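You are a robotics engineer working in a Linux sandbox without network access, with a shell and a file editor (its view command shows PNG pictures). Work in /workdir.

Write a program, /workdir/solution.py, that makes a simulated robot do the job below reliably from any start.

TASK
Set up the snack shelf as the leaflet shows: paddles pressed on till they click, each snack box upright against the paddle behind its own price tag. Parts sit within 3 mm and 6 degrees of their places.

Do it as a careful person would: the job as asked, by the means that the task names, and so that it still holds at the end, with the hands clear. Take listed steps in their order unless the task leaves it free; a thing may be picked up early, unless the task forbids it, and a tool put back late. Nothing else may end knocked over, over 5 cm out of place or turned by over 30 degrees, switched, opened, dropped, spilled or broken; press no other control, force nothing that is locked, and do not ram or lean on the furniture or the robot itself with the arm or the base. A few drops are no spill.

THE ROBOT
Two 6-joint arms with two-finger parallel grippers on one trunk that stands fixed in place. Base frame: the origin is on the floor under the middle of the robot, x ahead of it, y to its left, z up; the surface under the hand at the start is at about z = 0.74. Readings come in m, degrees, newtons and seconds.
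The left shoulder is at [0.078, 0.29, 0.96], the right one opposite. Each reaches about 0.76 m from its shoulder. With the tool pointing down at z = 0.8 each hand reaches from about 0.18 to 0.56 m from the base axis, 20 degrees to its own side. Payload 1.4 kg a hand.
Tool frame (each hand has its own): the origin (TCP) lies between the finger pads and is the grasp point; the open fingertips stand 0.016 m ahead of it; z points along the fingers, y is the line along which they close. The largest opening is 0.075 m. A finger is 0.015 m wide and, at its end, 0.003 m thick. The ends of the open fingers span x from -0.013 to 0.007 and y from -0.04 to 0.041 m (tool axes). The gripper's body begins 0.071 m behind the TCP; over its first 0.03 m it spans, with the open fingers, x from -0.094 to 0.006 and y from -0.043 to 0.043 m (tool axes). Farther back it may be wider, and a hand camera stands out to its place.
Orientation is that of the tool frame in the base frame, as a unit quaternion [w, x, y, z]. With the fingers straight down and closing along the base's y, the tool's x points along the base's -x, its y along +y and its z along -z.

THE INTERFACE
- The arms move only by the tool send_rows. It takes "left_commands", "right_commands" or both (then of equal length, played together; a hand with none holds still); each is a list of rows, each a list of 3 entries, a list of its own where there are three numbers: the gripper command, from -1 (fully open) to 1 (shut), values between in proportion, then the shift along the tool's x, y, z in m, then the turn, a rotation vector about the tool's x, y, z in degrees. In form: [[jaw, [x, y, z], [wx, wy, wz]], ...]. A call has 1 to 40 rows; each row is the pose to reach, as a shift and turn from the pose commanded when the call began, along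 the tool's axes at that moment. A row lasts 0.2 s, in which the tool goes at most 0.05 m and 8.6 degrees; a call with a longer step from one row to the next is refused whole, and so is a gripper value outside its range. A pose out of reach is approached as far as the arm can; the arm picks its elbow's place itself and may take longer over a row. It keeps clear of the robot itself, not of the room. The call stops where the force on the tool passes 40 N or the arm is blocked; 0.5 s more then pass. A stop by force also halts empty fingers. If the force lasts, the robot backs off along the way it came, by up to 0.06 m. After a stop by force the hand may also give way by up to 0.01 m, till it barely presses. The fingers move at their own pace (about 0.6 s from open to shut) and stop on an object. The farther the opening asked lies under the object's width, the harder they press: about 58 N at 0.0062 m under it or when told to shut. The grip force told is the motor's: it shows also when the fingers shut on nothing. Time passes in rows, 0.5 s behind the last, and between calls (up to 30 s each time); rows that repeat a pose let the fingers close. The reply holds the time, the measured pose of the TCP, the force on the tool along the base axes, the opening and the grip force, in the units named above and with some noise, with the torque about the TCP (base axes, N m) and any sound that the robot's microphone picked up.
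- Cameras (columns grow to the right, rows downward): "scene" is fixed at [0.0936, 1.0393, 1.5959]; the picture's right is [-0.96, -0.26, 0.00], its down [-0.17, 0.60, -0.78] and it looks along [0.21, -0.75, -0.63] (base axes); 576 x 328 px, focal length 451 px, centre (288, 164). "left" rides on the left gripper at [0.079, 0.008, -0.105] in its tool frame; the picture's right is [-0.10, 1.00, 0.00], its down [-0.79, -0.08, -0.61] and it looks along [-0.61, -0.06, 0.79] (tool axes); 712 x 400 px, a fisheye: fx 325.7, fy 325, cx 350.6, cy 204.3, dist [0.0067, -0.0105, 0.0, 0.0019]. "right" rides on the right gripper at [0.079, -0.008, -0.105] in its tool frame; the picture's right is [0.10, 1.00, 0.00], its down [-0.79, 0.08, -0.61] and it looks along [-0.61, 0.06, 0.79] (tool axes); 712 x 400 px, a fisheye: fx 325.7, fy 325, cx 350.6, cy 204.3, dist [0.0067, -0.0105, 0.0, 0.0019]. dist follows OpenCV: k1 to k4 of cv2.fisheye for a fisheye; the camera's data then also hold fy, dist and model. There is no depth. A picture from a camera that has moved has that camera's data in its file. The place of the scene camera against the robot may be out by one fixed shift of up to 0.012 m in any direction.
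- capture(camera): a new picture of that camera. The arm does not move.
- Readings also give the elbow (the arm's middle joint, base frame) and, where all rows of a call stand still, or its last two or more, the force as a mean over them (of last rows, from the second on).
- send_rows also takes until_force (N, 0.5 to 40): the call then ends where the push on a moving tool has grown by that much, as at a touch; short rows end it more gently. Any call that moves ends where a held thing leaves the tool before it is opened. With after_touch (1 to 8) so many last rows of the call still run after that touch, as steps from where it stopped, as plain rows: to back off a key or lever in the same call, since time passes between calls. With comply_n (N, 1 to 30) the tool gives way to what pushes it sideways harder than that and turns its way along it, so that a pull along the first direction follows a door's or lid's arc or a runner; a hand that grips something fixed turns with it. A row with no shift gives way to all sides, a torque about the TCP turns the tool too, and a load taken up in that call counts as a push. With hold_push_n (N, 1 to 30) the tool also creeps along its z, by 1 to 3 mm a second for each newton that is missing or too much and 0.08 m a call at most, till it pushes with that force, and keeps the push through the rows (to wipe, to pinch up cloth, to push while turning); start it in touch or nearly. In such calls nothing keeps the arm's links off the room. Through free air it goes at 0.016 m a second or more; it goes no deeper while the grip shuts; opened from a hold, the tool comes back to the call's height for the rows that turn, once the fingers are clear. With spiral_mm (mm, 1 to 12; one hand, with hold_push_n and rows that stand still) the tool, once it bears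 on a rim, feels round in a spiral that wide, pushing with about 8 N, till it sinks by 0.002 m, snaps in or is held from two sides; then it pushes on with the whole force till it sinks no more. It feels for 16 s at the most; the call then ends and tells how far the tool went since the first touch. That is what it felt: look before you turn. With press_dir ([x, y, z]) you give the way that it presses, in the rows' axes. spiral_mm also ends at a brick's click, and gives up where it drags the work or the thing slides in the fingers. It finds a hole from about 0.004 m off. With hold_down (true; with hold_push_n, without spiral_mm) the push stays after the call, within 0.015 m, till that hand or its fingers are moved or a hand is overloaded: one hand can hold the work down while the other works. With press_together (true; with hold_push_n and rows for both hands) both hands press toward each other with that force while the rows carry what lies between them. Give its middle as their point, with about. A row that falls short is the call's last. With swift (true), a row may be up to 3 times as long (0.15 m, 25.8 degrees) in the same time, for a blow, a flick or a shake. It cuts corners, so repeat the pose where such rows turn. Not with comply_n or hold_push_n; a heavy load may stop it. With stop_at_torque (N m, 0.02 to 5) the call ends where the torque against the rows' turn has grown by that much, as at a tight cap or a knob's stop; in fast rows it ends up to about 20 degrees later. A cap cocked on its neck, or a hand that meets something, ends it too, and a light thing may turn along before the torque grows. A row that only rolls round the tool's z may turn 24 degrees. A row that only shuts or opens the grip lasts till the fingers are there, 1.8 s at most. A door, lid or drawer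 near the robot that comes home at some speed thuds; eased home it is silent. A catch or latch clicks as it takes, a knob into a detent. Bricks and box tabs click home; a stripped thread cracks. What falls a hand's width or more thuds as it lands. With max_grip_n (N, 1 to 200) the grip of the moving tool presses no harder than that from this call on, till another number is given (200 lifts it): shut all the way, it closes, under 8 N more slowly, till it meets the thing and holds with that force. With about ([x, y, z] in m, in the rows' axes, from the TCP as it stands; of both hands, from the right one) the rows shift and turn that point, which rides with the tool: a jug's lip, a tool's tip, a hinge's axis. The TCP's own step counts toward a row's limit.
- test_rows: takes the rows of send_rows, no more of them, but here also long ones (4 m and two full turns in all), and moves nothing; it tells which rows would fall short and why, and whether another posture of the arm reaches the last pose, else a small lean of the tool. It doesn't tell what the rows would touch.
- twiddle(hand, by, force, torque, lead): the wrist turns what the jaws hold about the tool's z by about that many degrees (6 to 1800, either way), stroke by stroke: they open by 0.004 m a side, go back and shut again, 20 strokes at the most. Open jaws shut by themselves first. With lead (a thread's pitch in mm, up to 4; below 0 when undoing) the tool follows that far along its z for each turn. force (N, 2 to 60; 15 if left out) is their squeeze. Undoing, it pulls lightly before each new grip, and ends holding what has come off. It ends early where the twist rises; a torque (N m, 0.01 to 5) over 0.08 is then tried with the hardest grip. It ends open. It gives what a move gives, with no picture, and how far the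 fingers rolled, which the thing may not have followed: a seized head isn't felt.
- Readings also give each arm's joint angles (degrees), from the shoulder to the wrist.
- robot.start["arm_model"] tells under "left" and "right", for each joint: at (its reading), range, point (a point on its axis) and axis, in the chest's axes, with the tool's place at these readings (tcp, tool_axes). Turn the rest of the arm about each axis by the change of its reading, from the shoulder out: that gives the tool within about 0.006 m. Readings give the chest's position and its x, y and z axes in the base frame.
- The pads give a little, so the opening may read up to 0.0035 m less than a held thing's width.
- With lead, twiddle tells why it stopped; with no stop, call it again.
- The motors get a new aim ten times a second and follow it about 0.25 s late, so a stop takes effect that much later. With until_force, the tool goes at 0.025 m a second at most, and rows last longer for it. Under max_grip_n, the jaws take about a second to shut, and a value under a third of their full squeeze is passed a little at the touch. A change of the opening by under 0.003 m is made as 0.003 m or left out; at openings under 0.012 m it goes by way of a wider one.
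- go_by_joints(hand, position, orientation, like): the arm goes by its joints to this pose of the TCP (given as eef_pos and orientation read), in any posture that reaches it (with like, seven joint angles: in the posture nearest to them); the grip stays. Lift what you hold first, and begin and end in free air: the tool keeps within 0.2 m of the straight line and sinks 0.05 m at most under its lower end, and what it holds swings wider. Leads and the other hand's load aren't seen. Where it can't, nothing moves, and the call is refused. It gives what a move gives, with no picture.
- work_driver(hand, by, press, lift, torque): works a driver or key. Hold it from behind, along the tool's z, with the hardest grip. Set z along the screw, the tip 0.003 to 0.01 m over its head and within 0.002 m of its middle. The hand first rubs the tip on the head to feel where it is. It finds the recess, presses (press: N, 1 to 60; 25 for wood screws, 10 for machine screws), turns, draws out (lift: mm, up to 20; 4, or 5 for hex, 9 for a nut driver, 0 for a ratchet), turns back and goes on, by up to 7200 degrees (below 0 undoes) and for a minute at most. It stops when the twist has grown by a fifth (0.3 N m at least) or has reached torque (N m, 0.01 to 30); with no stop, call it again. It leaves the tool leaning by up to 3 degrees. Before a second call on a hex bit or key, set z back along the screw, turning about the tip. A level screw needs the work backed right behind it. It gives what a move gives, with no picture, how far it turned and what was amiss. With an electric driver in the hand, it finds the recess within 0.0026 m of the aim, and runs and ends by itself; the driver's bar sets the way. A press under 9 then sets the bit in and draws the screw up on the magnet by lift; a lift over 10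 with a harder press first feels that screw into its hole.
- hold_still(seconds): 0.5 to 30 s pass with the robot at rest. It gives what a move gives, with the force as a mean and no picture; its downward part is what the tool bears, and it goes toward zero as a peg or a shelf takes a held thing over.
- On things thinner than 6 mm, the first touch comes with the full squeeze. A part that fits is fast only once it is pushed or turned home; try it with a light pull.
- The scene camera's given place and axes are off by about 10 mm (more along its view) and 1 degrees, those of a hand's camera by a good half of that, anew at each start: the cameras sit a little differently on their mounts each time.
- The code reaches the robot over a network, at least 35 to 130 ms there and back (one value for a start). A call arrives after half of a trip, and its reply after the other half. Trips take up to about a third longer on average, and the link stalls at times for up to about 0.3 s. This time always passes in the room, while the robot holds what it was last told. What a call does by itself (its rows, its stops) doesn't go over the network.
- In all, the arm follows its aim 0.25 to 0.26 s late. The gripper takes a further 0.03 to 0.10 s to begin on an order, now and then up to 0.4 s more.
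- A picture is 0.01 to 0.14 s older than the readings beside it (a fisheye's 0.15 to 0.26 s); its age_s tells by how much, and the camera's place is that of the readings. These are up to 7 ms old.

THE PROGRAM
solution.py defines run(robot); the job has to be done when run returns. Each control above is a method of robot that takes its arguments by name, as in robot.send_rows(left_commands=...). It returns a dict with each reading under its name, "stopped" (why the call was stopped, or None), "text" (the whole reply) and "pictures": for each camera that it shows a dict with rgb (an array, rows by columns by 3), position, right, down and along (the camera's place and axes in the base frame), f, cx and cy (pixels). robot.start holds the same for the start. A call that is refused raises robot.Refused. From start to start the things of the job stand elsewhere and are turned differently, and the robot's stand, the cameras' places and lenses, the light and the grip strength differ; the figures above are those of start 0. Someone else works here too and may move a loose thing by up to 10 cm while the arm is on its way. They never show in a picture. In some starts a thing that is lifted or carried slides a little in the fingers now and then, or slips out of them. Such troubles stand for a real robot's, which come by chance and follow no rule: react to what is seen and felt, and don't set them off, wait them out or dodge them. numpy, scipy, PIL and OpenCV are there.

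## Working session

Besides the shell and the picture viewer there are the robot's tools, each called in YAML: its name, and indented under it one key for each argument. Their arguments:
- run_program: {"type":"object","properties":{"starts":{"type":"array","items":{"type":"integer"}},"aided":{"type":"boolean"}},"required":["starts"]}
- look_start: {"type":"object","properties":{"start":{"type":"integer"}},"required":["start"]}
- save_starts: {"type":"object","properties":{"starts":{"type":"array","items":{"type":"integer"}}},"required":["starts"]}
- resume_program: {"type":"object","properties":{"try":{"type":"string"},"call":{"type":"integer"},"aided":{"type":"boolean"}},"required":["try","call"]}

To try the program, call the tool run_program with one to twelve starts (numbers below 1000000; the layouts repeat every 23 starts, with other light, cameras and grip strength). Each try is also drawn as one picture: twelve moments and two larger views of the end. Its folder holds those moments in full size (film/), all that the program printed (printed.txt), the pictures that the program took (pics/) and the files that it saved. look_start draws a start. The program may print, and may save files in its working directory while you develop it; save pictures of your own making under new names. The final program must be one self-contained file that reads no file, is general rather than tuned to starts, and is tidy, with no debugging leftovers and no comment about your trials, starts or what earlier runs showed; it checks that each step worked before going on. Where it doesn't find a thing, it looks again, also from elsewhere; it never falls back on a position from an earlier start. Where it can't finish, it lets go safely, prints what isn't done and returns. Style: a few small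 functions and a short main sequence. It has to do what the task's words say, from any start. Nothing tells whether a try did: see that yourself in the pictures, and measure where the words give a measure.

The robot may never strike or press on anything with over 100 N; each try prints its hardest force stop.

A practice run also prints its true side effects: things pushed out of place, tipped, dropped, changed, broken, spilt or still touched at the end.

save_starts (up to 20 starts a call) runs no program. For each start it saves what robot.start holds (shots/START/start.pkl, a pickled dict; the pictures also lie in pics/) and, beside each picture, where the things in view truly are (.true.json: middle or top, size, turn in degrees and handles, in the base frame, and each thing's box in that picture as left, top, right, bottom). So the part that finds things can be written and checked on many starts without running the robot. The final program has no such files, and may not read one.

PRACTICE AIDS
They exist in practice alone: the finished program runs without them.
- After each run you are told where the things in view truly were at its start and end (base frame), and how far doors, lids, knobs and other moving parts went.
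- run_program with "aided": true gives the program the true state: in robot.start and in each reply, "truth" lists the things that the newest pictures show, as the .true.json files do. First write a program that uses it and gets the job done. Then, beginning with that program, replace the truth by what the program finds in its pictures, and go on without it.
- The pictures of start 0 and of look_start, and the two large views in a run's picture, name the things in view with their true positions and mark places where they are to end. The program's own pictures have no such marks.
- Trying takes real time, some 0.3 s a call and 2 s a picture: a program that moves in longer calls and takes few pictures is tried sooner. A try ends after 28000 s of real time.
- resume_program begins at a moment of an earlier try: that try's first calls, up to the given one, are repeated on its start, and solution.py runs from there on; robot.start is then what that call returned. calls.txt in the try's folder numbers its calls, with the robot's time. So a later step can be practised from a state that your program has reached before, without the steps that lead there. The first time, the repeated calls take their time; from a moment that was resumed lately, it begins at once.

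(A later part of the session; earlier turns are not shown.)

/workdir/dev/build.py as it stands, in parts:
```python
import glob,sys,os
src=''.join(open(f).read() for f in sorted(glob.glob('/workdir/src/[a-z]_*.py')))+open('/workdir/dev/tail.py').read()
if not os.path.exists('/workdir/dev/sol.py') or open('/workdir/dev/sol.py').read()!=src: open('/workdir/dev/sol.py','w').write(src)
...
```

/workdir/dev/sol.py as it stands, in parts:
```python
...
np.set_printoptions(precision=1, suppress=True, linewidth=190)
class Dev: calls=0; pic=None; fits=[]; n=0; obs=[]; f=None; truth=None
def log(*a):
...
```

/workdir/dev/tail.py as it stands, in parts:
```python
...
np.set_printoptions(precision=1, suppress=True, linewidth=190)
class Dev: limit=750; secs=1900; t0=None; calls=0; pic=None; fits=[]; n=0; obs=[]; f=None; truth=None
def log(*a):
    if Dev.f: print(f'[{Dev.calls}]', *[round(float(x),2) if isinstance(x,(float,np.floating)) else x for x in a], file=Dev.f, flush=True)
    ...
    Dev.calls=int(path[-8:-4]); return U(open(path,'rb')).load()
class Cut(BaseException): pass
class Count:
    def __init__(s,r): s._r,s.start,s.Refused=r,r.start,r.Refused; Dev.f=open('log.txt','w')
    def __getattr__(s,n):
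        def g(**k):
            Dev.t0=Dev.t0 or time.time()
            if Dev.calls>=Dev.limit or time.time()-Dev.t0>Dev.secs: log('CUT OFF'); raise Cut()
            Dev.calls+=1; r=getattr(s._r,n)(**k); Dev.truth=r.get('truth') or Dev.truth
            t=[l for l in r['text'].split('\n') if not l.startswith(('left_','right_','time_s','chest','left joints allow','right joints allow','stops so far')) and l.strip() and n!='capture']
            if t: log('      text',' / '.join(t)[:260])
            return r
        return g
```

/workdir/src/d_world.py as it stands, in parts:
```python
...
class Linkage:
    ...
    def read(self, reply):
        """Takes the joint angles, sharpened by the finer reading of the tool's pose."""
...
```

```bash
cd /workdir; ls runs | tail -2; for r in runs/021*; do grep -E "PLAN|STEP|MISSING|LOOK|text|released" $r/log.txt | sed 's/  */ /g' | cut -c1-170; tail -3 $r/printed.txt; done
```

```text
021_start0
021_start1
[44] STOCK rack MISSING
[44] PLAN track 9.9 left 42 to [447.1 -89.9 12.7]
[50] text left hand out of reach, approached as far as the arm can: row 2 (row 2: the arm would meet the robot's body; short by 0.008 m and 1.0 degrees)
[53] PLAN track 10.4 left 42 to [446.8 -89.9 12.6]
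[61] PLAN track 20.9 left False to [446.8 -89.9 12.6]
[74] released [-0.1 -0.2 -0.3 0. -0.1 -0.1]
[74] PLAN track 13.5 left 42 to [240. 280. 0.]
[86] PLAN track 13.1 left False to [240. 360. 0.]
[96] released [-3.2 1.5 0. 0. 0. 0. ]
[96] PLAN track 6.0 left 42 to [447.2 -0.7 12.6]
[105] PLAN track 5.1 left False to [447.1 -0.6 12.6]
[118] released [-0.2 0.5 0.1 -0.1 0. -0.2]
[118] PLAN track 13.4 left 42 to [560. 280. 0.]
[127] PLAN track 14.6 left 42 to [560. 280. 0.]
[141] PLAN track 13.8 left False to [560. 280. 0.]
[150] released [ 2.8 0.7 -0. 0. -0. -0.2]
[150] PLAN track 6.2 left 42 to [447.8 89.2 12.4]
[158] PLAN track 1.1 left False to [447.6 88.8 12.4]
[170] released [-1.1 -0.3 0.2 -0.3 -0.3 -0.2]
[170] STEP DONE 0 48.19
[170] PLAN paddle 3.5 right 54 to [507.6 89.7 25.5]
[181] PLAN paddle 2.9 right False to [507.6 89.7 25.5]
[190] text heard: snap
[194] released [ 0.4 -0.3 -0. 0.2 0.1 0.1]
[194] PLAN paddle 1.5 right 54 to [508.9 -1.7 25.7]
[202] PLAN paddle 1.3 right False to [509. -1.7 25.7]
[212] text heard: snap
[216] released [-0. -0.5 0.2 0.1 -0.1 0.1]
[216] PLAN paddle 30.4 right 24 to [ 578.8 -247.5 13. ]
[217] text stopped in row 11 (right hand): the force on the tool passed its limit at 43 N (the readings are from after the stop); the commanded pose is now the measured o
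[221] MISSING paddle
[221] LOOK AGAIN [ 642.2 -195.3]
[243] PLAN paddle 30.8 right 24 to [ 538.8 -327.5 13. ]
[245] MISSING paddle
[245] LOOK AGAIN [ 727.3 -206.2]
[259] STOCK leaflet MISSING
[259] STOCK paddle MISSING
[301] PLAN paddle 30.7 right 24 to [ 512.5 -381.2 13. ]
[304] text stopped in row 9 (right hand): the force on the tool passed its limit at 40 N (the readings are from after the stop); the commanded pose is now the measured on
[307] text stopped in row 6 (right hand): the force on the tool passed its limit at 40 N (the readings are from after the stop); the commanded pose is now the measured on
[310] text stopped in row 5 (right hand): the force on the tool passed its limit at 40 N (the readings are from after the stop); the commanded pose is now the measured on
[313] text stopped in row 4 (right hand): the force on the tool passed its limit at 40 N (the readings are from after the stop); the commanded pose is now the measured on
[316] text stopped in row 5 (right hand): the force on the tool passed its limit at 40 N (the readings are from after the stop); the commanded pose is now the measured on
[319] text stopped in row 8 (right hand): the force on the tool passed its limit at 40 N (the readings are from after the stop); the commanded pose is now the measured on
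[320] LOOK AGAIN None
[362] LOOK AGAIN None
[404] LOOK AGAIN None
[446] LOOK AGAIN None
[488] LOOK AGAIN None
[530] LOOK AGAIN None
[572] LOOK AGAIN None
[614] LOOK AGAIN None
[624] text left hand out of reach, approached as far as the arm can: row 1 (row 1: joint 4 at its end (1 is at the shoulder); short by 0.018 m and 3.0 degrees)
[657] LOOK AGAIN None
[699] LOOK AGAIN None
[741] LOOK AGAIN None
[783] LOOK AGAIN None
[825] LOOK AGAIN None
[867] LOOK AGAIN None
[909] LOOK AGAIN None
[951] LOOK AGAIN None
[993] LOOK AGAIN None
[1035] LOOK AGAIN None
[1077] LOOK AGAIN None
[1119] LOOK AGAIN None
[1161] STEP DONE 1 156.69
[44] STOCK rack MISSING
[44] PLAN track 11.2 left 42 to [527.9 -29.3 12.7]
[53] PLAN track 9.8 left False to [528.3 -29.5 12.7]
[64] released [-0.3 -0.2 -0.3 0.1 -0.1 -0.1]
[64] PLAN track 10.5 left 42 to [524.3 150.8 12.2]
[72] PLAN track 15.1 left False to [280. 40. 0.]
[82] released [ 3.3 1.3 0. 0. -0. -0.8]
[82] PLAN track 7.5 left 42 to [524.8 150.9 12.2]
[90] PLAN track 11.3 left False to [524.6 150.6 12.3]
[103] released [-0.2 0.4 0. -0.1 -0. 0.3]
[103] PLAN track 10.2 left 42 to [526.5 60.5 12.5]
[113] PLAN track 3.4 left False to [526.5 60.5 12.5]
[125] released [ 0.3 0. 0. 0.1 0. -0.2]
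[125] STEP DONE 0 35.97
[125] PLAN paddle 7.4 right 54 to [586.1 152.4 26.2]
[136] PLAN paddle 5.2 right False to [586.1 152.4 26.2]
[147] text heard: snap
[151] released [-0.4 -0. 0.2 -0.1 0.2 -0.1]
[151] PLAN paddle 3.8 right 54 to [587.4 61.8 25.8]
[159] PLAN paddle 3.1 right False to [587.4 61.6 25.8]
[169] text heard: snap / stopped in row 10 (right hand): the arm was blocked; the commanded pose is now the measured one
[174] released [0. 1.2 0.4 0.5 0.3 1.4]
[174] PLAN paddle 2.9 right 54 to [588.2 -28. 25.7]
[184] PLAN paddle 2.3 right False to [588.1 -28. 25.7]
[195] text heard: snap
[199] released [-0.1 0.7 0.2 0.3 -0. 0.1]
[199] STEP DONE 0 44.54
[199] PLAN divider 4.0 right 3 to [524.4 105.7 12.2]
[207] PLAN divider 3.0 right False to [524.8 105. 12.2]
[283] PLAN divider 10.8 right False to [524.4 105.9 11.7]
[381] PLAN divider 18.3 right False to [525.1 105.7 11.8]
[502] PLAN divider 25.9 right False to [525.4 105.5 11.8]
[596] PLAN divider 33.4 right False to [525.3 105.8 11.9]
[773] PLAN divider 40.9 right False to [525.4 105.8 11.9]
[870] PLAN divider 48.7 right False to [525.2 106.4 11.9]
[2165] PLAN divider 56.3 right False to [525.5 106.3 11.8]
[3213] PLAN divider 64.1 right False to [526.1 106.9 11.8]
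[3296] PLAN divider 72.2 right False to [525.8 107.3 11.9]
[3424] released [ 3.2 -1.4 0. 0.1 -0.2 -0.4]
[3424] PLAN divider 2.2 right 3 to [527.2 17.5 11.7]
[3426] MISSING divider
[3426] LOOK AGAIN [ 489.8 -139.6]
[3448] PLAN divider 2.2 right 3 to [528. 18. 11.9]
[3462] PLAN divider 1.8 right False to [527.8 17. 12. ]
[3478] released [ 0.1 -0. 0. -0. 0. 0.2]
[3478] STEP DONE 0 111.36
[3478] PLAN yellow tag 7.8 left 4 to [433.5 150.9 13.5]
[3493] PLAN yellow tag 4.6 left False to [433.5 150.8 13.5]
[3544] PLAN yellow tag 12.2 left False to [436.3 150.4 12.7]
[3600] PLAN yellow tag 19.7 left False to [436.8 150.4 12.6]
[3647] PLAN yellow tag 27.9 left False to [436.4 150.4 12.6]
[3705] PLAN yellow tag 33.5 left False to [437.9 149.1 13.6]
[3761] PLAN yellow tag 43.0 left False to [437.2 149.3 13.3]
[3806] PLAN yellow tag 58.0 left False to [439.1 59.7 12.9]
[3810] MISSING shelf
[3810] LOOK AGAIN [525.9 61.5]
[3833] LOOK AGAIN None
[3875] LOOK AGAIN None
[3917] LOOK AGAIN None
[3959] PLAN yellow tag 59.2 left False to [438.1 58.3 13.5]
[3964] MISSING shelf
[3964] LOOK AGAIN [525.5 59.7]
[3987] LOOK AGAIN None
[4029] LOOK AGAIN None
[4071] LOOK AGAIN None
[4113] LOOK AGAIN None
[4155] LOOK AGAIN None
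[4197] LOOK AGAIN None
[4239] LOOK AGAIN None
[4281] LOOK AGAIN None
[4323] LOOK AGAIN None
[4365] LOOK AGAIN None
[4407] LOOK AGAIN None
[4449] LOOK AGAIN None
[4491] LOOK AGAIN None
[4533] LOOK AGAIN None
[4575] LOOK AGAIN None
[4617] STEP DONE 3 192.8
```

```bash
cd /workdir
python3 - <<'E'
s=open('dev/tail.py').read()
s=s.replace("class Dev: calls=0;","class Dev: limit=750; secs=1900; t0=None; calls=0;")
s=s.replace("            Dev.calls+=1; r=","            Dev.t0=Dev.t0 or time.time()\n            if Dev.calls>=Dev.limit or time.time()-Dev.t0>Dev.secs: log('CUT OFF'); raise Cut()\n            Dev.calls+=1; r=")
s=s.replace("class Count:","class Cut(BaseException): pass\nclass Count:")
open('dev/tail.py','w').write(s)
E
./lg 021_start1 207 300 "settle|CHECKP" | grep -v "fit [tsp]" | head -90
```

```text
[207] fit divider 0.57 n52 s0.6
[207] fit divider 0.92 n54 s0.6
[207] PLAN divider 3.0 right False to [524.8 105. 12.2]
[209] fit divider 0.95 n62 s0.4
[211] fit divider 0.87 n61 s0.3
[211] above [ 7.7 -10.3 57. -1.7 -0.6 1. ] [14.4 59.3]
[212] above [ 7.7 -8.8 56.2 -2.9 -1.4 -0.5] [11.8 60.3]
[213] above [ 5.2 -9. 56.7 -2.7 -1.1 -0.7] [10.6 60.6]
[214] sink 50.63 [ 4.2 -8.9 57.1 -2.2 -1.2 -0.7] 60.22
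[215] felt [-8.4 6.7 45.2 2.3 1.3 0.4] 42.28
[216] sink 32.28 [-7.6 4.4 26.6 1.6 1. -0.1] 24.6
[217] sink 14.6 [-7.2 4.6 17.5 1.5 1.1 -0.2] 15.54
[218] sink 5.54 [-6.9 3. 16.3 0.8 1.1 -0.2] 15.29
[219] felt [-8. 0.4 14.4 1. 0.5 -0.2] 13.15
[220] sink 3.15 [-7.6 1. 15.1 0.8 0.6 -0.3] 14.15
[221] felt [-8.1 -0.5 14.3 0.8 0.3 -0.2] 13.27
[222] fit divider 0.79 n61 s1.2
[222] seen [-7.1 1.4 13.4 1.3 0.5 -0. ] [ 7.3 11.8]
[224] above [-6.6 2.6 34.2 1.6 0.9 -0.1] [ 7. 32.2]
[225] above [-8.2 7.9 23.8 1.8 1.7 0.1] [11.2 21.6]
[226] above [-4.1 7.6 32.9 1.8 1. 0.4] [ 8.2 30.6]
[227] sink 20.59 [-2.1 8.3 23.7 1.3 0.5 0.1] 22.09
[228] sink 12.09 [-3.3 8.7 18. 1.3 1.3 0.6] 16.39
[229] felt [-4.7 8.4 13.7 1.8 0.6 0.6] 11.37
[230] sink 1.37 [-4.3 8.9 14.3 1.3 1.1 0.3] 12.64
[231] felt [-4.4 8.5 13.9 1.6 1.2 0.9] 11.91
[232] fit divider 0.93 n62 s0.8
[232] seen [-5.7 8.3 12.8 1.9 1.2 0.8] [ 9.5 10.5]
[234] above [-4.6 6.7 37.9 1.3 1.1 0.3] [ 7.6 36.2]
[235] above [-1.3 0.1 42. 0.1 0. -0.2] [ 1.5 41.8]
[236] above [ 0. -0.5 44.8 -0. -0.3 -0.1] [ 0.8 44.8]
[237] sink 34.78 [ 0. 0.1 39.3 -0.2 -0.2 -0.1] 39.64
[238] felt [-4.4 9.6 29.8 1.7 1.1 0.3] 27.57
[239] sink 17.57 [-2.9 7.7 22.9 1. 1.1 0.4] 21.62
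[240] felt [ 1.7 7.5 15.9 1.4 -0.4 0.5] 14.04
[241] sink 4.04 [ 2.7 8. 14.1 1.1 -0.2 0.7] 12.67
[242] felt [ 2.1 7.5 13.8 1. -0.1 0.8] 12.42
[243] fit divider 0.90 n58 s0.8
[243] seen [ 1.1 8. 13. 1.4 0.1 0.7] [ 8.3 11.1]
[245] above [-3.2 6.4 37.1 1.4 1.2 0.7] [ 6.6 35.3]
[246] above [-1.5 0. 36.9 -0. 0.2 -0.1] [ 1.7 36.9]
[247] above [-1.2 -0.7 41.3 -0.2 0.3 -0.4] [ 2. 41.5]
[248] sink 31.5 [-1.6 1.6 34. 0.2 0.4 0.2] 33.67
[249] sink 23.67 [-0.7 2.8 28.3 0.3 -0. -0.1] 27.88
[250] felt [-3.6 6.8 25.4 1.5 0.7 0.2] 23.49
[251] sink 13.49 [-0.1 2. 24.9 -0.2 0.4 -0.1] 25.25
[252] felt [-5.7 8.6 21.4 1.5 1.1 -0.1] 19.6
[253] sink 9.6 [-3.4 7.2 18.6 1. 1.1 0.4] 17.35
[254] felt [-0.4 5.3 17.6 0.9 -0.4 0.1] 16.56
[255] fit divider 0.93 n54 s1.2
[255] seen [-0.4 5.9 17. 1.3 -0.3 0. ] [ 5.8 15.4]
[257] above [-3.9 6.5 33.3 1.3 0.9 -0. ] [ 7.4 31.7]
[258] above [-0.1 1. 38.8 0.1 0.2 -0. ] [ 0.7 38.6]
[259] sink 28.63 [-0.7 -2.3 35.2 -0.2 -0.5 -0.6] 35.52
[260] felt [-7.3 8.5 23.2 1.8 1.4 0.3] 20.94
[261] sink 10.94 [ 0.2 0.9 25. -0.7 -0.1 -0.4] 26.03
[262] felt [-0.6 5.3 26.5 1. -0. 0.2] 25.32
[263] fit divider 0.93 n57 s0.6
[263] seen [-1.1 5.5 26.2 1.1 0.1 0.3] [ 5.4 24.7]
[265] above [-3.5 6.6 34. 1.2 1.1 0.3] [ 7. 32.4]
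[266] above [-2. 6.7 33.1 1.4 0.7 0.5] [ 6.6 31.3]
[267] above [-1.4 5.4 39. 1. 0.9 0.5] [ 5.1 37.8]
[268] sink 27.75 [ 3.8 -1.4 40.8 -0.8 -0.6 -0.4] 41.94
[269] felt [-7.1 3.4 37.6 1. 1. -0.5] 36.4
[270] sink 26.4 [-6.6 -2.5 39.7 -1.3 1.6 -0.6] 41.62
[271] felt [-7.6 6.1 34.4 1.2 1.3 -0.2] 32.82
[272] sink 22.82 [-6.7 -2. 38.7 -0.9 1.2 -0.6] 40.0
[273] felt [-7.4 5. 34.8 1.3 0.9 -0.2] 33.16
[274] sink 23.16 [-6.1 -2. 39.9 -0.5 0.7 -0.8] 40.73
[275] felt [-7.4 4. 34. 1. 1. -0.5] 32.8
[276] sink 22.8 [-7.2 -1.8 34.5 -0.6 1.1 -0.5] 35.38
[277] felt [-8.2 3.1 31.2 1.2 0.7 -0.5] 29.69
[278] sink 19.69 [-6.7 -1.5 32.5 -0.8 1.1 -0.6] 33.64
[279] felt [-7.4 5.5 28.5 1.4 0.8 -0.4] 26.78
[280] sink 16.78 [-6.5 -1.4 32.7 -0.8 1.2 -0.5] 33.86
[281] felt [-6.4 2.2 33.7 0.7 0.8 -0.6] 32.83
[282] fit divider 0.93 n61 s0.4
[282] seen [-6.5 2.4 33.6 1. 0.8 -0.5] [ 7.6 32.4]
[283] PLAN divider 10.8 right False to [524.4 105.9 11.7]
[285] fit divider 0.77 n62 s0.5
[287] fit divider 0.86 n57 s0.3
[287] above [ 2.5 -1.7 40.2 -0.2 -0.3 -0. ] [ 3.2 40.5]
[288] above [-0.2 -1.1 37.5 0. 0. 0.1] [ 1.4 37.5]
[289] sink 27.48 [ 1.2 -1.2 33.7 -0.5 -0.3 -0.4] 34.47
[290] felt [-9.8 4.7 24.6 1.3 1.4 -0.5] 22.95
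[291] sink 12.95 [-6.5 -1.3 26.2 -0.3 0.8 -0.5] 26.6
[292] felt [-6.9 3.1 24.4 0.8 0.8 -0.5] 23.42
[293] sink 13.42 [-6. -1.4 27.5 -0.4 0.8 -0.7] 28.05
[294] felt [-8.9 4.1 21.3 1.2 0.9 -0.4] 19.8
[295] sink 9.8 [-5.6 -1.3 26.7 -0.3 0.6 -0.5] 27.07
```

```bash
cd /workdir; ./lg 021_start1 3478 3600 "settle|CHECKP" | grep -v "fit [tdp]" | head -120
```

```text
[3478] fit shelf 0.82 n150 s0.9
[3478] released [ 0.1 -0. 0. -0. 0. 0.2]
[3478] STEP DONE 0 111.36
[3478] PLAN yellow tag 7.8 left 4 to [433.5 150.9 13.5]
[3481] fit green tag 0.90 n30 s2.5
[3481] fit red tag 0.96 n31 s0.8
[3481] fit yellow tag 0.71 n24 s1.3
[3483] fit green tag 0.93 n28 s2.1
[3483] fit red tag 1.00 n32 s1.3
[3483] fit yellow tag 1.00 n22 s0.5
[3483] hover miss [ 2.2 11.9 -0.2 -0.9 0.2 0.1]
[3485] fit green tag 1.00 n28 s1.4
[3485] fit red tag 0.98 n31 s0.9
[3485] fit yellow tag 0.91 n22 s0.3
[3485] hover miss [ 5.1 9.6 -0.3 -0.3 0.4 -0.3]
[3487] fit green tag 0.98 n27 s0.3
[3487] fit red tag 1.00 n31 s0.8
[3487] fit yellow tag 0.95 n21 s0.5
[3487] hover miss [ 5.7 7.8 0.7 -0.6 0.3 -0.4]
[3489] fit green tag 1.00 n27 s0.1
[3489] fit red tag 0.84 n31 s0.7
[3489] fit yellow tag 0.84 n20 s0.6
[3489] hover miss [ 7.1 4.6 0.8 -2. 0.7 -1.2]
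[3491] grip [ 2.9 0.5 1.3 -0.4 0.3 -0.5] 3.2 31.1
[3493] fit green tag 0.60 n29 s1.1
[3493] fit red tag 0.40 n33 s1.2
[3493] fit yellow tag 0.89 n18 s0.4
[3493] PLAN yellow tag 4.6 left False to [433.5 150.8 13.5]
[3495] fit shelf 0.79 n180 s1.3
[3495] fit yellow tag 1.00 n29 s0.7
[3497] fit shelf 0.82 n176 s2.2
[3497] fit yellow tag 0.93 n36 s1.0
[3497] above [ 10.1 -10. 27.2 -1.4 2. 0.2] [11. 29.5]
[3498] above [ 5.7 -4.5 22.1 -0.5 -0.1 0.4] [ 4.9 22.8]
[3499] above [ 4.7 -1.7 22.5 -0.1 -0.2 0. ] [ 1.8 22.9]
[3500] sink 12.89 [ 7.3 -5. 19.8 0.2 1.5 1.1] 21.53
[3501] felt [11.1 -5.4 19.3 0.1 0.3 1.3] 21.29
[3502] fit shelf 0.88 n226 s0.7
[3502] fit yellow tag 0.74 n27 s0.3
[3502] seen [ 12.7 -5.8 26.9 -0.2 -11.7 1.2] [14.8 32. ]
[3504] above [ 3.3 -0.4 21.6 0.3 0.2 -0. ] [ 1.4 21.9]
[3505] sink 11.9 [ 4.9 -1.3 20.5 0.2 1.9 0.5] 21.87
[3506] felt [12.9 -5.8 19.2 -0.1 0. 1.1] 21.48
[3507] fit shelf 0.86 n233 s1.0
[3507] fit yellow tag 0.85 n27 s0.3
[3507] seen [ 14.9 -6.3 27.1 -0.3 -12.1 1.1] [17. 32.3]
[3509] above [ 2.4 0.1 21.9 0.2 0.1 -0.3] [ 2.2 21.9]
[3510] above [ 6.7 -1.9 21. 0. 0.3 0.5] [ 3.1 22. ]
[3511] above [ 6.5 0.1 21. 0.3 -0.1 0.1] [ 2. 21.8]
[3512] sink 11.83 [ 6.8 -0.1 20.6 0.7 -0.1 0.7] 21.55
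[3513] felt [17.5 0.9 13.3 0.5 -1.7 0.9] 15.9
[3514] sink 7 [ 3.1 0.8 11.1 -0.2 -0.6 0.2] 11.21
[3515] nudged [12.6 0.7 16.9 0.1 -1.7 1.1]
[3516] sink 7.65 [18.6 -0.3 16.9 0.3 -1.7 1.7] 17.68
[3517] felt [ 9.2 1.2 16.3 -0. -0.9 0.3] 16.69
[3518] fit shelf 0.87 n200 s1.8
[3518] fit yellow tag 0.96 n28 s0.2
[3518] seen [ 4.1 0.7 17. 0.1 -0.6 0.2] [ 4.2 17.3]
[3520] above [ 4. 1.4 17.5 0.1 -0.4 -0.3] [ 1.5 17.8]
[3521] sink 7.77 [10.3 1.6 13.3 0.8 -0.1 1.1] 15.09
[3522] felt [10.2 1.3 9.7 0.3 -0.8 0.8] 11.3
[3523] nudged [15.6 0.6 17.1 -0.1 -2.6 1.4]
[3524] sink 8.26 [21.7 -0.5 17.2 0.1 -2.6 1.8] 18.28
[3525] felt [17.9 0.9 16.3 -0. -2.7 1.1] 17.51
[3526] fit shelf 0.88 n265 s1.4
[3526] fit yellow tag 0.96 n27 s1.0
[3526] seen [11.6 0.8 17.2 -0. -2.4 0.9] [11.7 18.3]
[3528] above [ 3.2 0.7 21.9 0.1 0.3 -0.5] [ 1.6 22.3]
[3529] above [ 4.7 1.4 18. 0.1 -0.3 0. ] [ 1.6 18.5]
[3530] above [ 4.6 1.6 20.6 0.4 -0.1 -0.2] [ 1.6 21.1]
[3531] sink 11.07 [ 3.2 1.3 18.2 0.2 -0. 0.2] 18.5
[3532] felt [14.7 1.2 12.6 0.6 -1.2 1.3] 14.82
[3533] sink 7 [ 4.3 0.8 15.1 -0.7 -0.6 -0.2] 15.44
[3534] felt [13.6 1.6 11.7 0.8 -1. 0.8] 13.82
[3535] nudged [10.5 0.9 18.4 0.1 -1.8 1.5]
[3536] sink 9.19 [16.2 -0.4 18.1 0.4 -1.7 1.8] 18.91
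[3537] felt [ 7.7 0.9 17.7 -0.1 -0.7 0.5] 18.05
[3538] fit shelf 0.84 n187 s0.7
[3538] fit yellow tag 0.96 n27 s0.2
[3538] seen [ 2.8 0.8 18.1 -0. -0.7 0.6] [ 2.9 18.4]
[3540] above [ 3.8 1.3 19.5 0.1 -0.1 -0.3] [ 1.3 19.8]
[3541] sink 9.81 [11.2 1.2 14.6 0.8 -0.1 1.2] 16.57
[3542] felt [14.2 1.2 13.8 0.8 -0.8 0.9] 16.15
[3543] fit shelf 0.88 n278 s0.9
[3543] fit yellow tag 1.00 n27 s0.4
[3543] seen [ 17.4 0.7 22.6 0.5 -12.8 1. ] [18.1 28.2]
[3544] PLAN yellow tag 12.2 left False to [436.3 150.4 12.7]
[3546] fit shelf 0.80 n191 s1.2
[3546] fit yellow tag 0.96 n28 s0.3
[3548] fit shelf 0.81 n192 s1.2
[3548] fit yellow tag 0.96 n28 s0.3
[3548] above [ 7.7 -4. 34.2 -1.3 0.1 0.8] [ 4.5 35.2]
[3549] above [ 6.5 -3.6 33.2 -1.4 0.2 0.2] [ 3.9 33.9]
[3550] above [ 6.6 -4.5 31.4 -1.1 0.4 0.5] [ 4.8 32.2]
[3551] sink 22.23 [ 5. -2.9 28.7 -1.5 0.1 -0. ] 29.16
[3552] felt [16.5 1.1 23.2 0.5 -1.2 0.9] 25.57
[3553] sink 15.57 [ 5. -3.2 22. -0.8 -0.3 0.6] 22.45
[3554] felt [15.6 1. 14.9 0.7 -1.4 1.2] 17.23
[3555] sink 7.23 [ 5.1 0.7 11.3 -0.6 -0.6 -0.2] 11.84
[3556] nudged [15.1 0.3 17.8 0.3 -2.3 1.3]
[3557] sink 8.78 [21. -0.9 17.6 0.4 -2.1 1.9] 18.53
[3558] felt [10.5 0.9 16.7 0.2 -1.8 0.6] 17.49
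[3559] fit shelf 0.87 n209 s0.8
[3559] fit yellow tag 0.96 n28 s0.5
[3559] seen [ 5.4 0.8 17.1 0.2 -1.8 0.4] [ 5.4 17.9]
[3561] above [ 2.8 -0.5 22.7 0.1 0.1 0. ] [ 2. 22.8]
[3562] above [ 5.9 -0.6 21.9 0.3 0.1 0.3] [ 1.5 22.7]
[3563] above [ 3.9 1.3 20.4 -0. -0.3 -0.3] [ 1.5 20.6]
[3564] sink 10.61 [ 9.2 1.1 16.5 0.6 -0.1 1. ] 18.03
[3565] felt [15.6 1. 12. 0.6 -1.3 1.1] 14.39
[3566] sink 7 [ 4.1 0.6 12.9 -0.3 -0.7 0.3] 13.15
[3567] nudged [13.3 0.4 17.3 -0.2 -2.2 1.2]
[3568] sink 8.25 [19.4 -1.1 17.3 0.1 -2.1 1.7] 18.25
[3569] felt [ 8.2 0.8 16.6 -0.2 -1.3 0.3] 17.15
[3570] fit shelf 0.87 n192 s0.8
[3570] fit yellow tag 1.00 n28 s0.3
[3570] seen [ 3.7 0.7 16.9 -0.1 -1.4 0.2] [ 3.8 17.5]
[3572] above [ 2.6 -2.2 22.7 -0.2 0.8 -0.1] [ 3.2 23.1]
[3573] above [ 9.9 -2.5 21.4 0. -0.2 0.6] [ 6. 22.9]
[3574] above [ 4. 2.6 22.5 0.2 0.1 0.1] [ 2.6 22.9]
```

```bash
cd /workdir; ./lg 021_start1 44 125 "CHECKP|fit " | grep -E "settle|text|hover" | head -40; ./lg 021_start1 3420 3500 "CHECKP|fit " | grep -E "settle|text|hover|LOOK"; sed -n '3425,3484p' runs/021_start1/calls.txt | awk '{printf "%s:%s ", $1, substr($4,1,4)}'
```

```text
[48] settle [ 1.2 -1.9 3.7 -3. 2. -2.3] [ 5.9 12.9 8.7 -8.5 9.5 10.2]
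[49] hover miss [-0.8 0.4 -0. -0.3 -0.3 0.2]
[56] settle [ 0.1 -1.2 0. 2.9 0.8 3. ] [ 5.9 13.6 8.6 -9.9 9.1 8.7]
[67] settle [-1.4 4.6 4.3 -6.1 -0.3 -0. ] [ 6.5 11.3 6.5 -6.9 9.3 8.7]
[68] hover miss [-0. 0.2 2.8 -0.1 -0. 0.2]
[75] settle [ 2.2 -1.8 3.7 -2.5 -0.8 2.9] [ 5.4 12.1 4.7 -5.7 9.7 7.2]
[85] settle [-1.2 -2.9 1. -1.3 -0.1 -0.9] [ 6. 13.6 4.2 -5. 9.7 7.7]
[86] hover miss [ 0.5 0.9 -1.2 -0.3 -0.1 -0.1]
[93] settle [-1.3 -0.3 -4.6 3. 0.5 -0.5] [ 6.7 13.8 6.5 -6.5 9.5 7.9]
[95] settle [ 1.3 -0.7 5.7 -3. 3.4 0.3] [ 6. 14.1 3.7 -5.1 7.8 7.7]
[96] settle [-1.1 4.6 -9.9 5.5 -2.2 -1.2] [ 6.6 11.8 6.7 -7.8 8.9 8.4]
[106] settle [ 1.5 -2.4 -2.3 2.7 2.7 -0.7] [ 5.8 13. 7.8 -9.2 7.5 8.7]
[107] hover miss [-3.4 -1.8 -2.7 -0.1 -0.3 0.4]
[108] settle [ 1.5 -0.9 -2.8 0.1 1.8 -1.2] [ 5. 13.5 9.2 -9.3 6.6 9.3]
[109] hover miss [-2.3 0.3 -1.9 -0.3 -0.2 0.2]
[116] settle [ 1.3 2.5 3. 0.6 -1. 0.1] [ 4.4 12.2 7.7 -9.6 7.1 9.3]
[118] settle [-0.7 0. -1.5 3.2 -1.9 2. ] [ 4.8 12.2 8.5 -11.2 8.1 8.3]
[3426] LOOK AGAIN [ 489.8 -139.6]
[3451] settle [ 1.8 -14.6 -5.2 -1. 7.6 0.2] [ 3.2 6.2 2.8 -12.2 8.6 9.4]
[3452] hover miss [-15.5 -0.2 -9.2 0.5 -2.5 -0.3]
[3453] settle [ -1.9 -13.3 -1.5 -2.2 2.5 -1.8] [ 4.1 9.2 3.5 -11.1 7.3 10.3]
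[3454] hover miss [-10.1 -1.6 -7.4 0.3 -1.7 -0.1]
[3455] settle [-0.8 -8.6 -0.8 -2.7 0.1 -0.7] [ 4.5 12.2 3.9 -9.7 7.3 10.7]
[3456] hover miss [-6.8 -0.8 -4.6 0.1 -1.2 0. ]
[3457] settle [ 0.2 -7.2 1.2 0.5 1.9 1.9] [ 4.4 15.2 3.3 -10. 6.3 9.8]
[3458] hover miss [-2.9 -0.2 -3.6 0.2 -0.5 0.1]
[3465] settle [-0.2 -4.2 9.7 -4.2 -1.9 1.6] [ 4.5 17.3 0.3 -7.9 7.3 9. ]
[3467] settle [ 1.7 -3.8 4. 0.5 0.1 1.5] [ 3.7 19.2 -1.7 -8.1 7.2 8.2]
[3468] settle [-1. -0.5 3.3 3.9 -4.2 0.5] [ 4.2 19.5 -3.3 -10.1 9.3 8. ]
[3482] settle [-8.1 6.6 -9. 5.9 0.8 -3.9] [ 7.8 9.2 -7.5 -14.1 7.7 10.2]
[3483] hover miss [ 2.2 11.9 -0.2 -0.9 0.2 0.1]
[3484] settle [-9.3 7.1 -6.5 4.8 -3.4 -2.7] [ 10.8 6.2 -4.5 -16.5 9.4 11.6]
[3485] hover miss [ 5.1 9.6 -0.3 -0.3 0.4 -0.3]
[3486] settle [-6.6 6.9 -3.1 -1.5 2.3 0.7] [ 13.8 3.2 -3. -15.8 8.2 11.2]
[3487] hover miss [ 5.7 7.8 0.7 -0.6 0.3 -0.4]
[3488] settle [-4.5 7. -3.7 4.7 -2.7 -4.8] [ 16. 0.2 -1.1 -18.1 9.6 13.6]
[3489] hover miss [ 7.1 4.6 0.8 -2. 0.7 -1.2]
[3496] settle [ 0.9 0.7 -9.5 -6.7 4.5 2.3] [ 15.6 -0.1 11.5 -15.1 7.3 12.5]
[3498] settle [-1.9 2.6 -3.8 -5.6 1.9 1.4] [ 16.5 -1.5 13.4 -12.3 6.4 11.8]
[3499] settle [ 0.7 2.3 -4.5 1.2 2.2 0.2] [ 16.2 -2.6 15.7 -12.9 5.3 11.7]
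3425:send 3426:capt 3427:send 3428:send 3429:capt 3430:send 3431:capt 3432:send 3433:capt 3434:send 3435:send 3436:capt 3437:send 3438:capt 3439:send 3440:capt 3441:send 3442:capt 3443:send 3444:capt 3445:send 3446:capt 3447:send 3448:capt 3449:send 3450:capt 3451:send 3452:capt 3453:send 3454:capt 3455:send 3456:capt 3457:send 3458:capt 3459:send 3460:send 3461:send 3462:capt 3463:send 3464:capt 3465:send 3466:capt 3467:send 3468:send 3469:send 3470:send 3471:send 3472:send 3473:send 3474:capt 3475:send 3476:send 3477:send 3478:capt 3479:send 3480:send 3481:capt 3482:send 3483:capt 3484:send 
```

```bash
cd /workdir; wc -l src/*.py dev/*.py; ls runs
```

```text
   131 src/a_geo.py
   174 src/b_shape.py
   183 src/c_see.py
   206 src/d_world.py
   100 src/e_find.py
   196 src/f_arm.py
   113 src/g_plan.py
   279 src/h_job.py
    34 dev/ba0.py
     4 dev/build.py
    27 dev/c1.py
    18 dev/c2.py
     5 dev/c3.py
     9 dev/c4.py
    19 dev/cam.py
    38 dev/dims.py
   435 dev/e1.py
     9 dev/ed.py
    14 dev/f1.py
    10 dev/f2.py
     7 dev/f3.py
     6 dev/f4.py
     8 dev/f5.py
    12 dev/f6.py
     9 dev/f7.py
    17 dev/f8.py
     6 dev/f9.py
    39 dev/fing.py
    69 dev/fit.py
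    19 dev/g1.py
     8 dev/k1.py
     9 dev/k2.py
    14 dev/k3.py
    10 dev/kerr.py
    49 dev/kin.py
    38 dev/mdl.py
    38 dev/mot.py
    58 dev/off.py
     6 dev/ov.py
    74 dev/p1.py
    11 dev/rec.py
   140 dev/shp.py
  1428 dev/sol.py
    10 dev/sv.py
    14 dev/t1.py
    17 dev/t10.py
    14 dev/t11.py
    37 dev/t12.py
    16 dev/t2.py
     9 dev/t3.py
    24 dev/t4.py
    14 dev/t5.py
     8 dev/t6.py
    28 dev/t7.py
    15 dev/t8.py
     9 dev/t9.py
    49 dev/tail.py
    24 dev/u1.py
    19 dev/u2.py
     9 dev/u3.py
    19 dev/v1.py
    19 dev/vw.py
     8 dev/x1.py
    10 dev/x2.py
    15 dev/x3.py
    11 dev/x4.py
    13 dev/x5.py
     6 dev/x6.py
  4496 total
002_start1
004_start0
005_start0
006_start0
006_start16
007_start0
008_start0
008_start3
009_start0
009_start2
009_start4
009_start5
009_start7
009_start9
010_start0
010_start1
010_start10
010_start11
010_start12
010_start13
010_start2
010_start3
010_start6
010_start7
010_start8
010_start9
011_start1
012_start1
013_start1
014_start1
015_start1
016_start1
017_start1
018_start1
019_start1
020_start1
021_start0
021_start1
```

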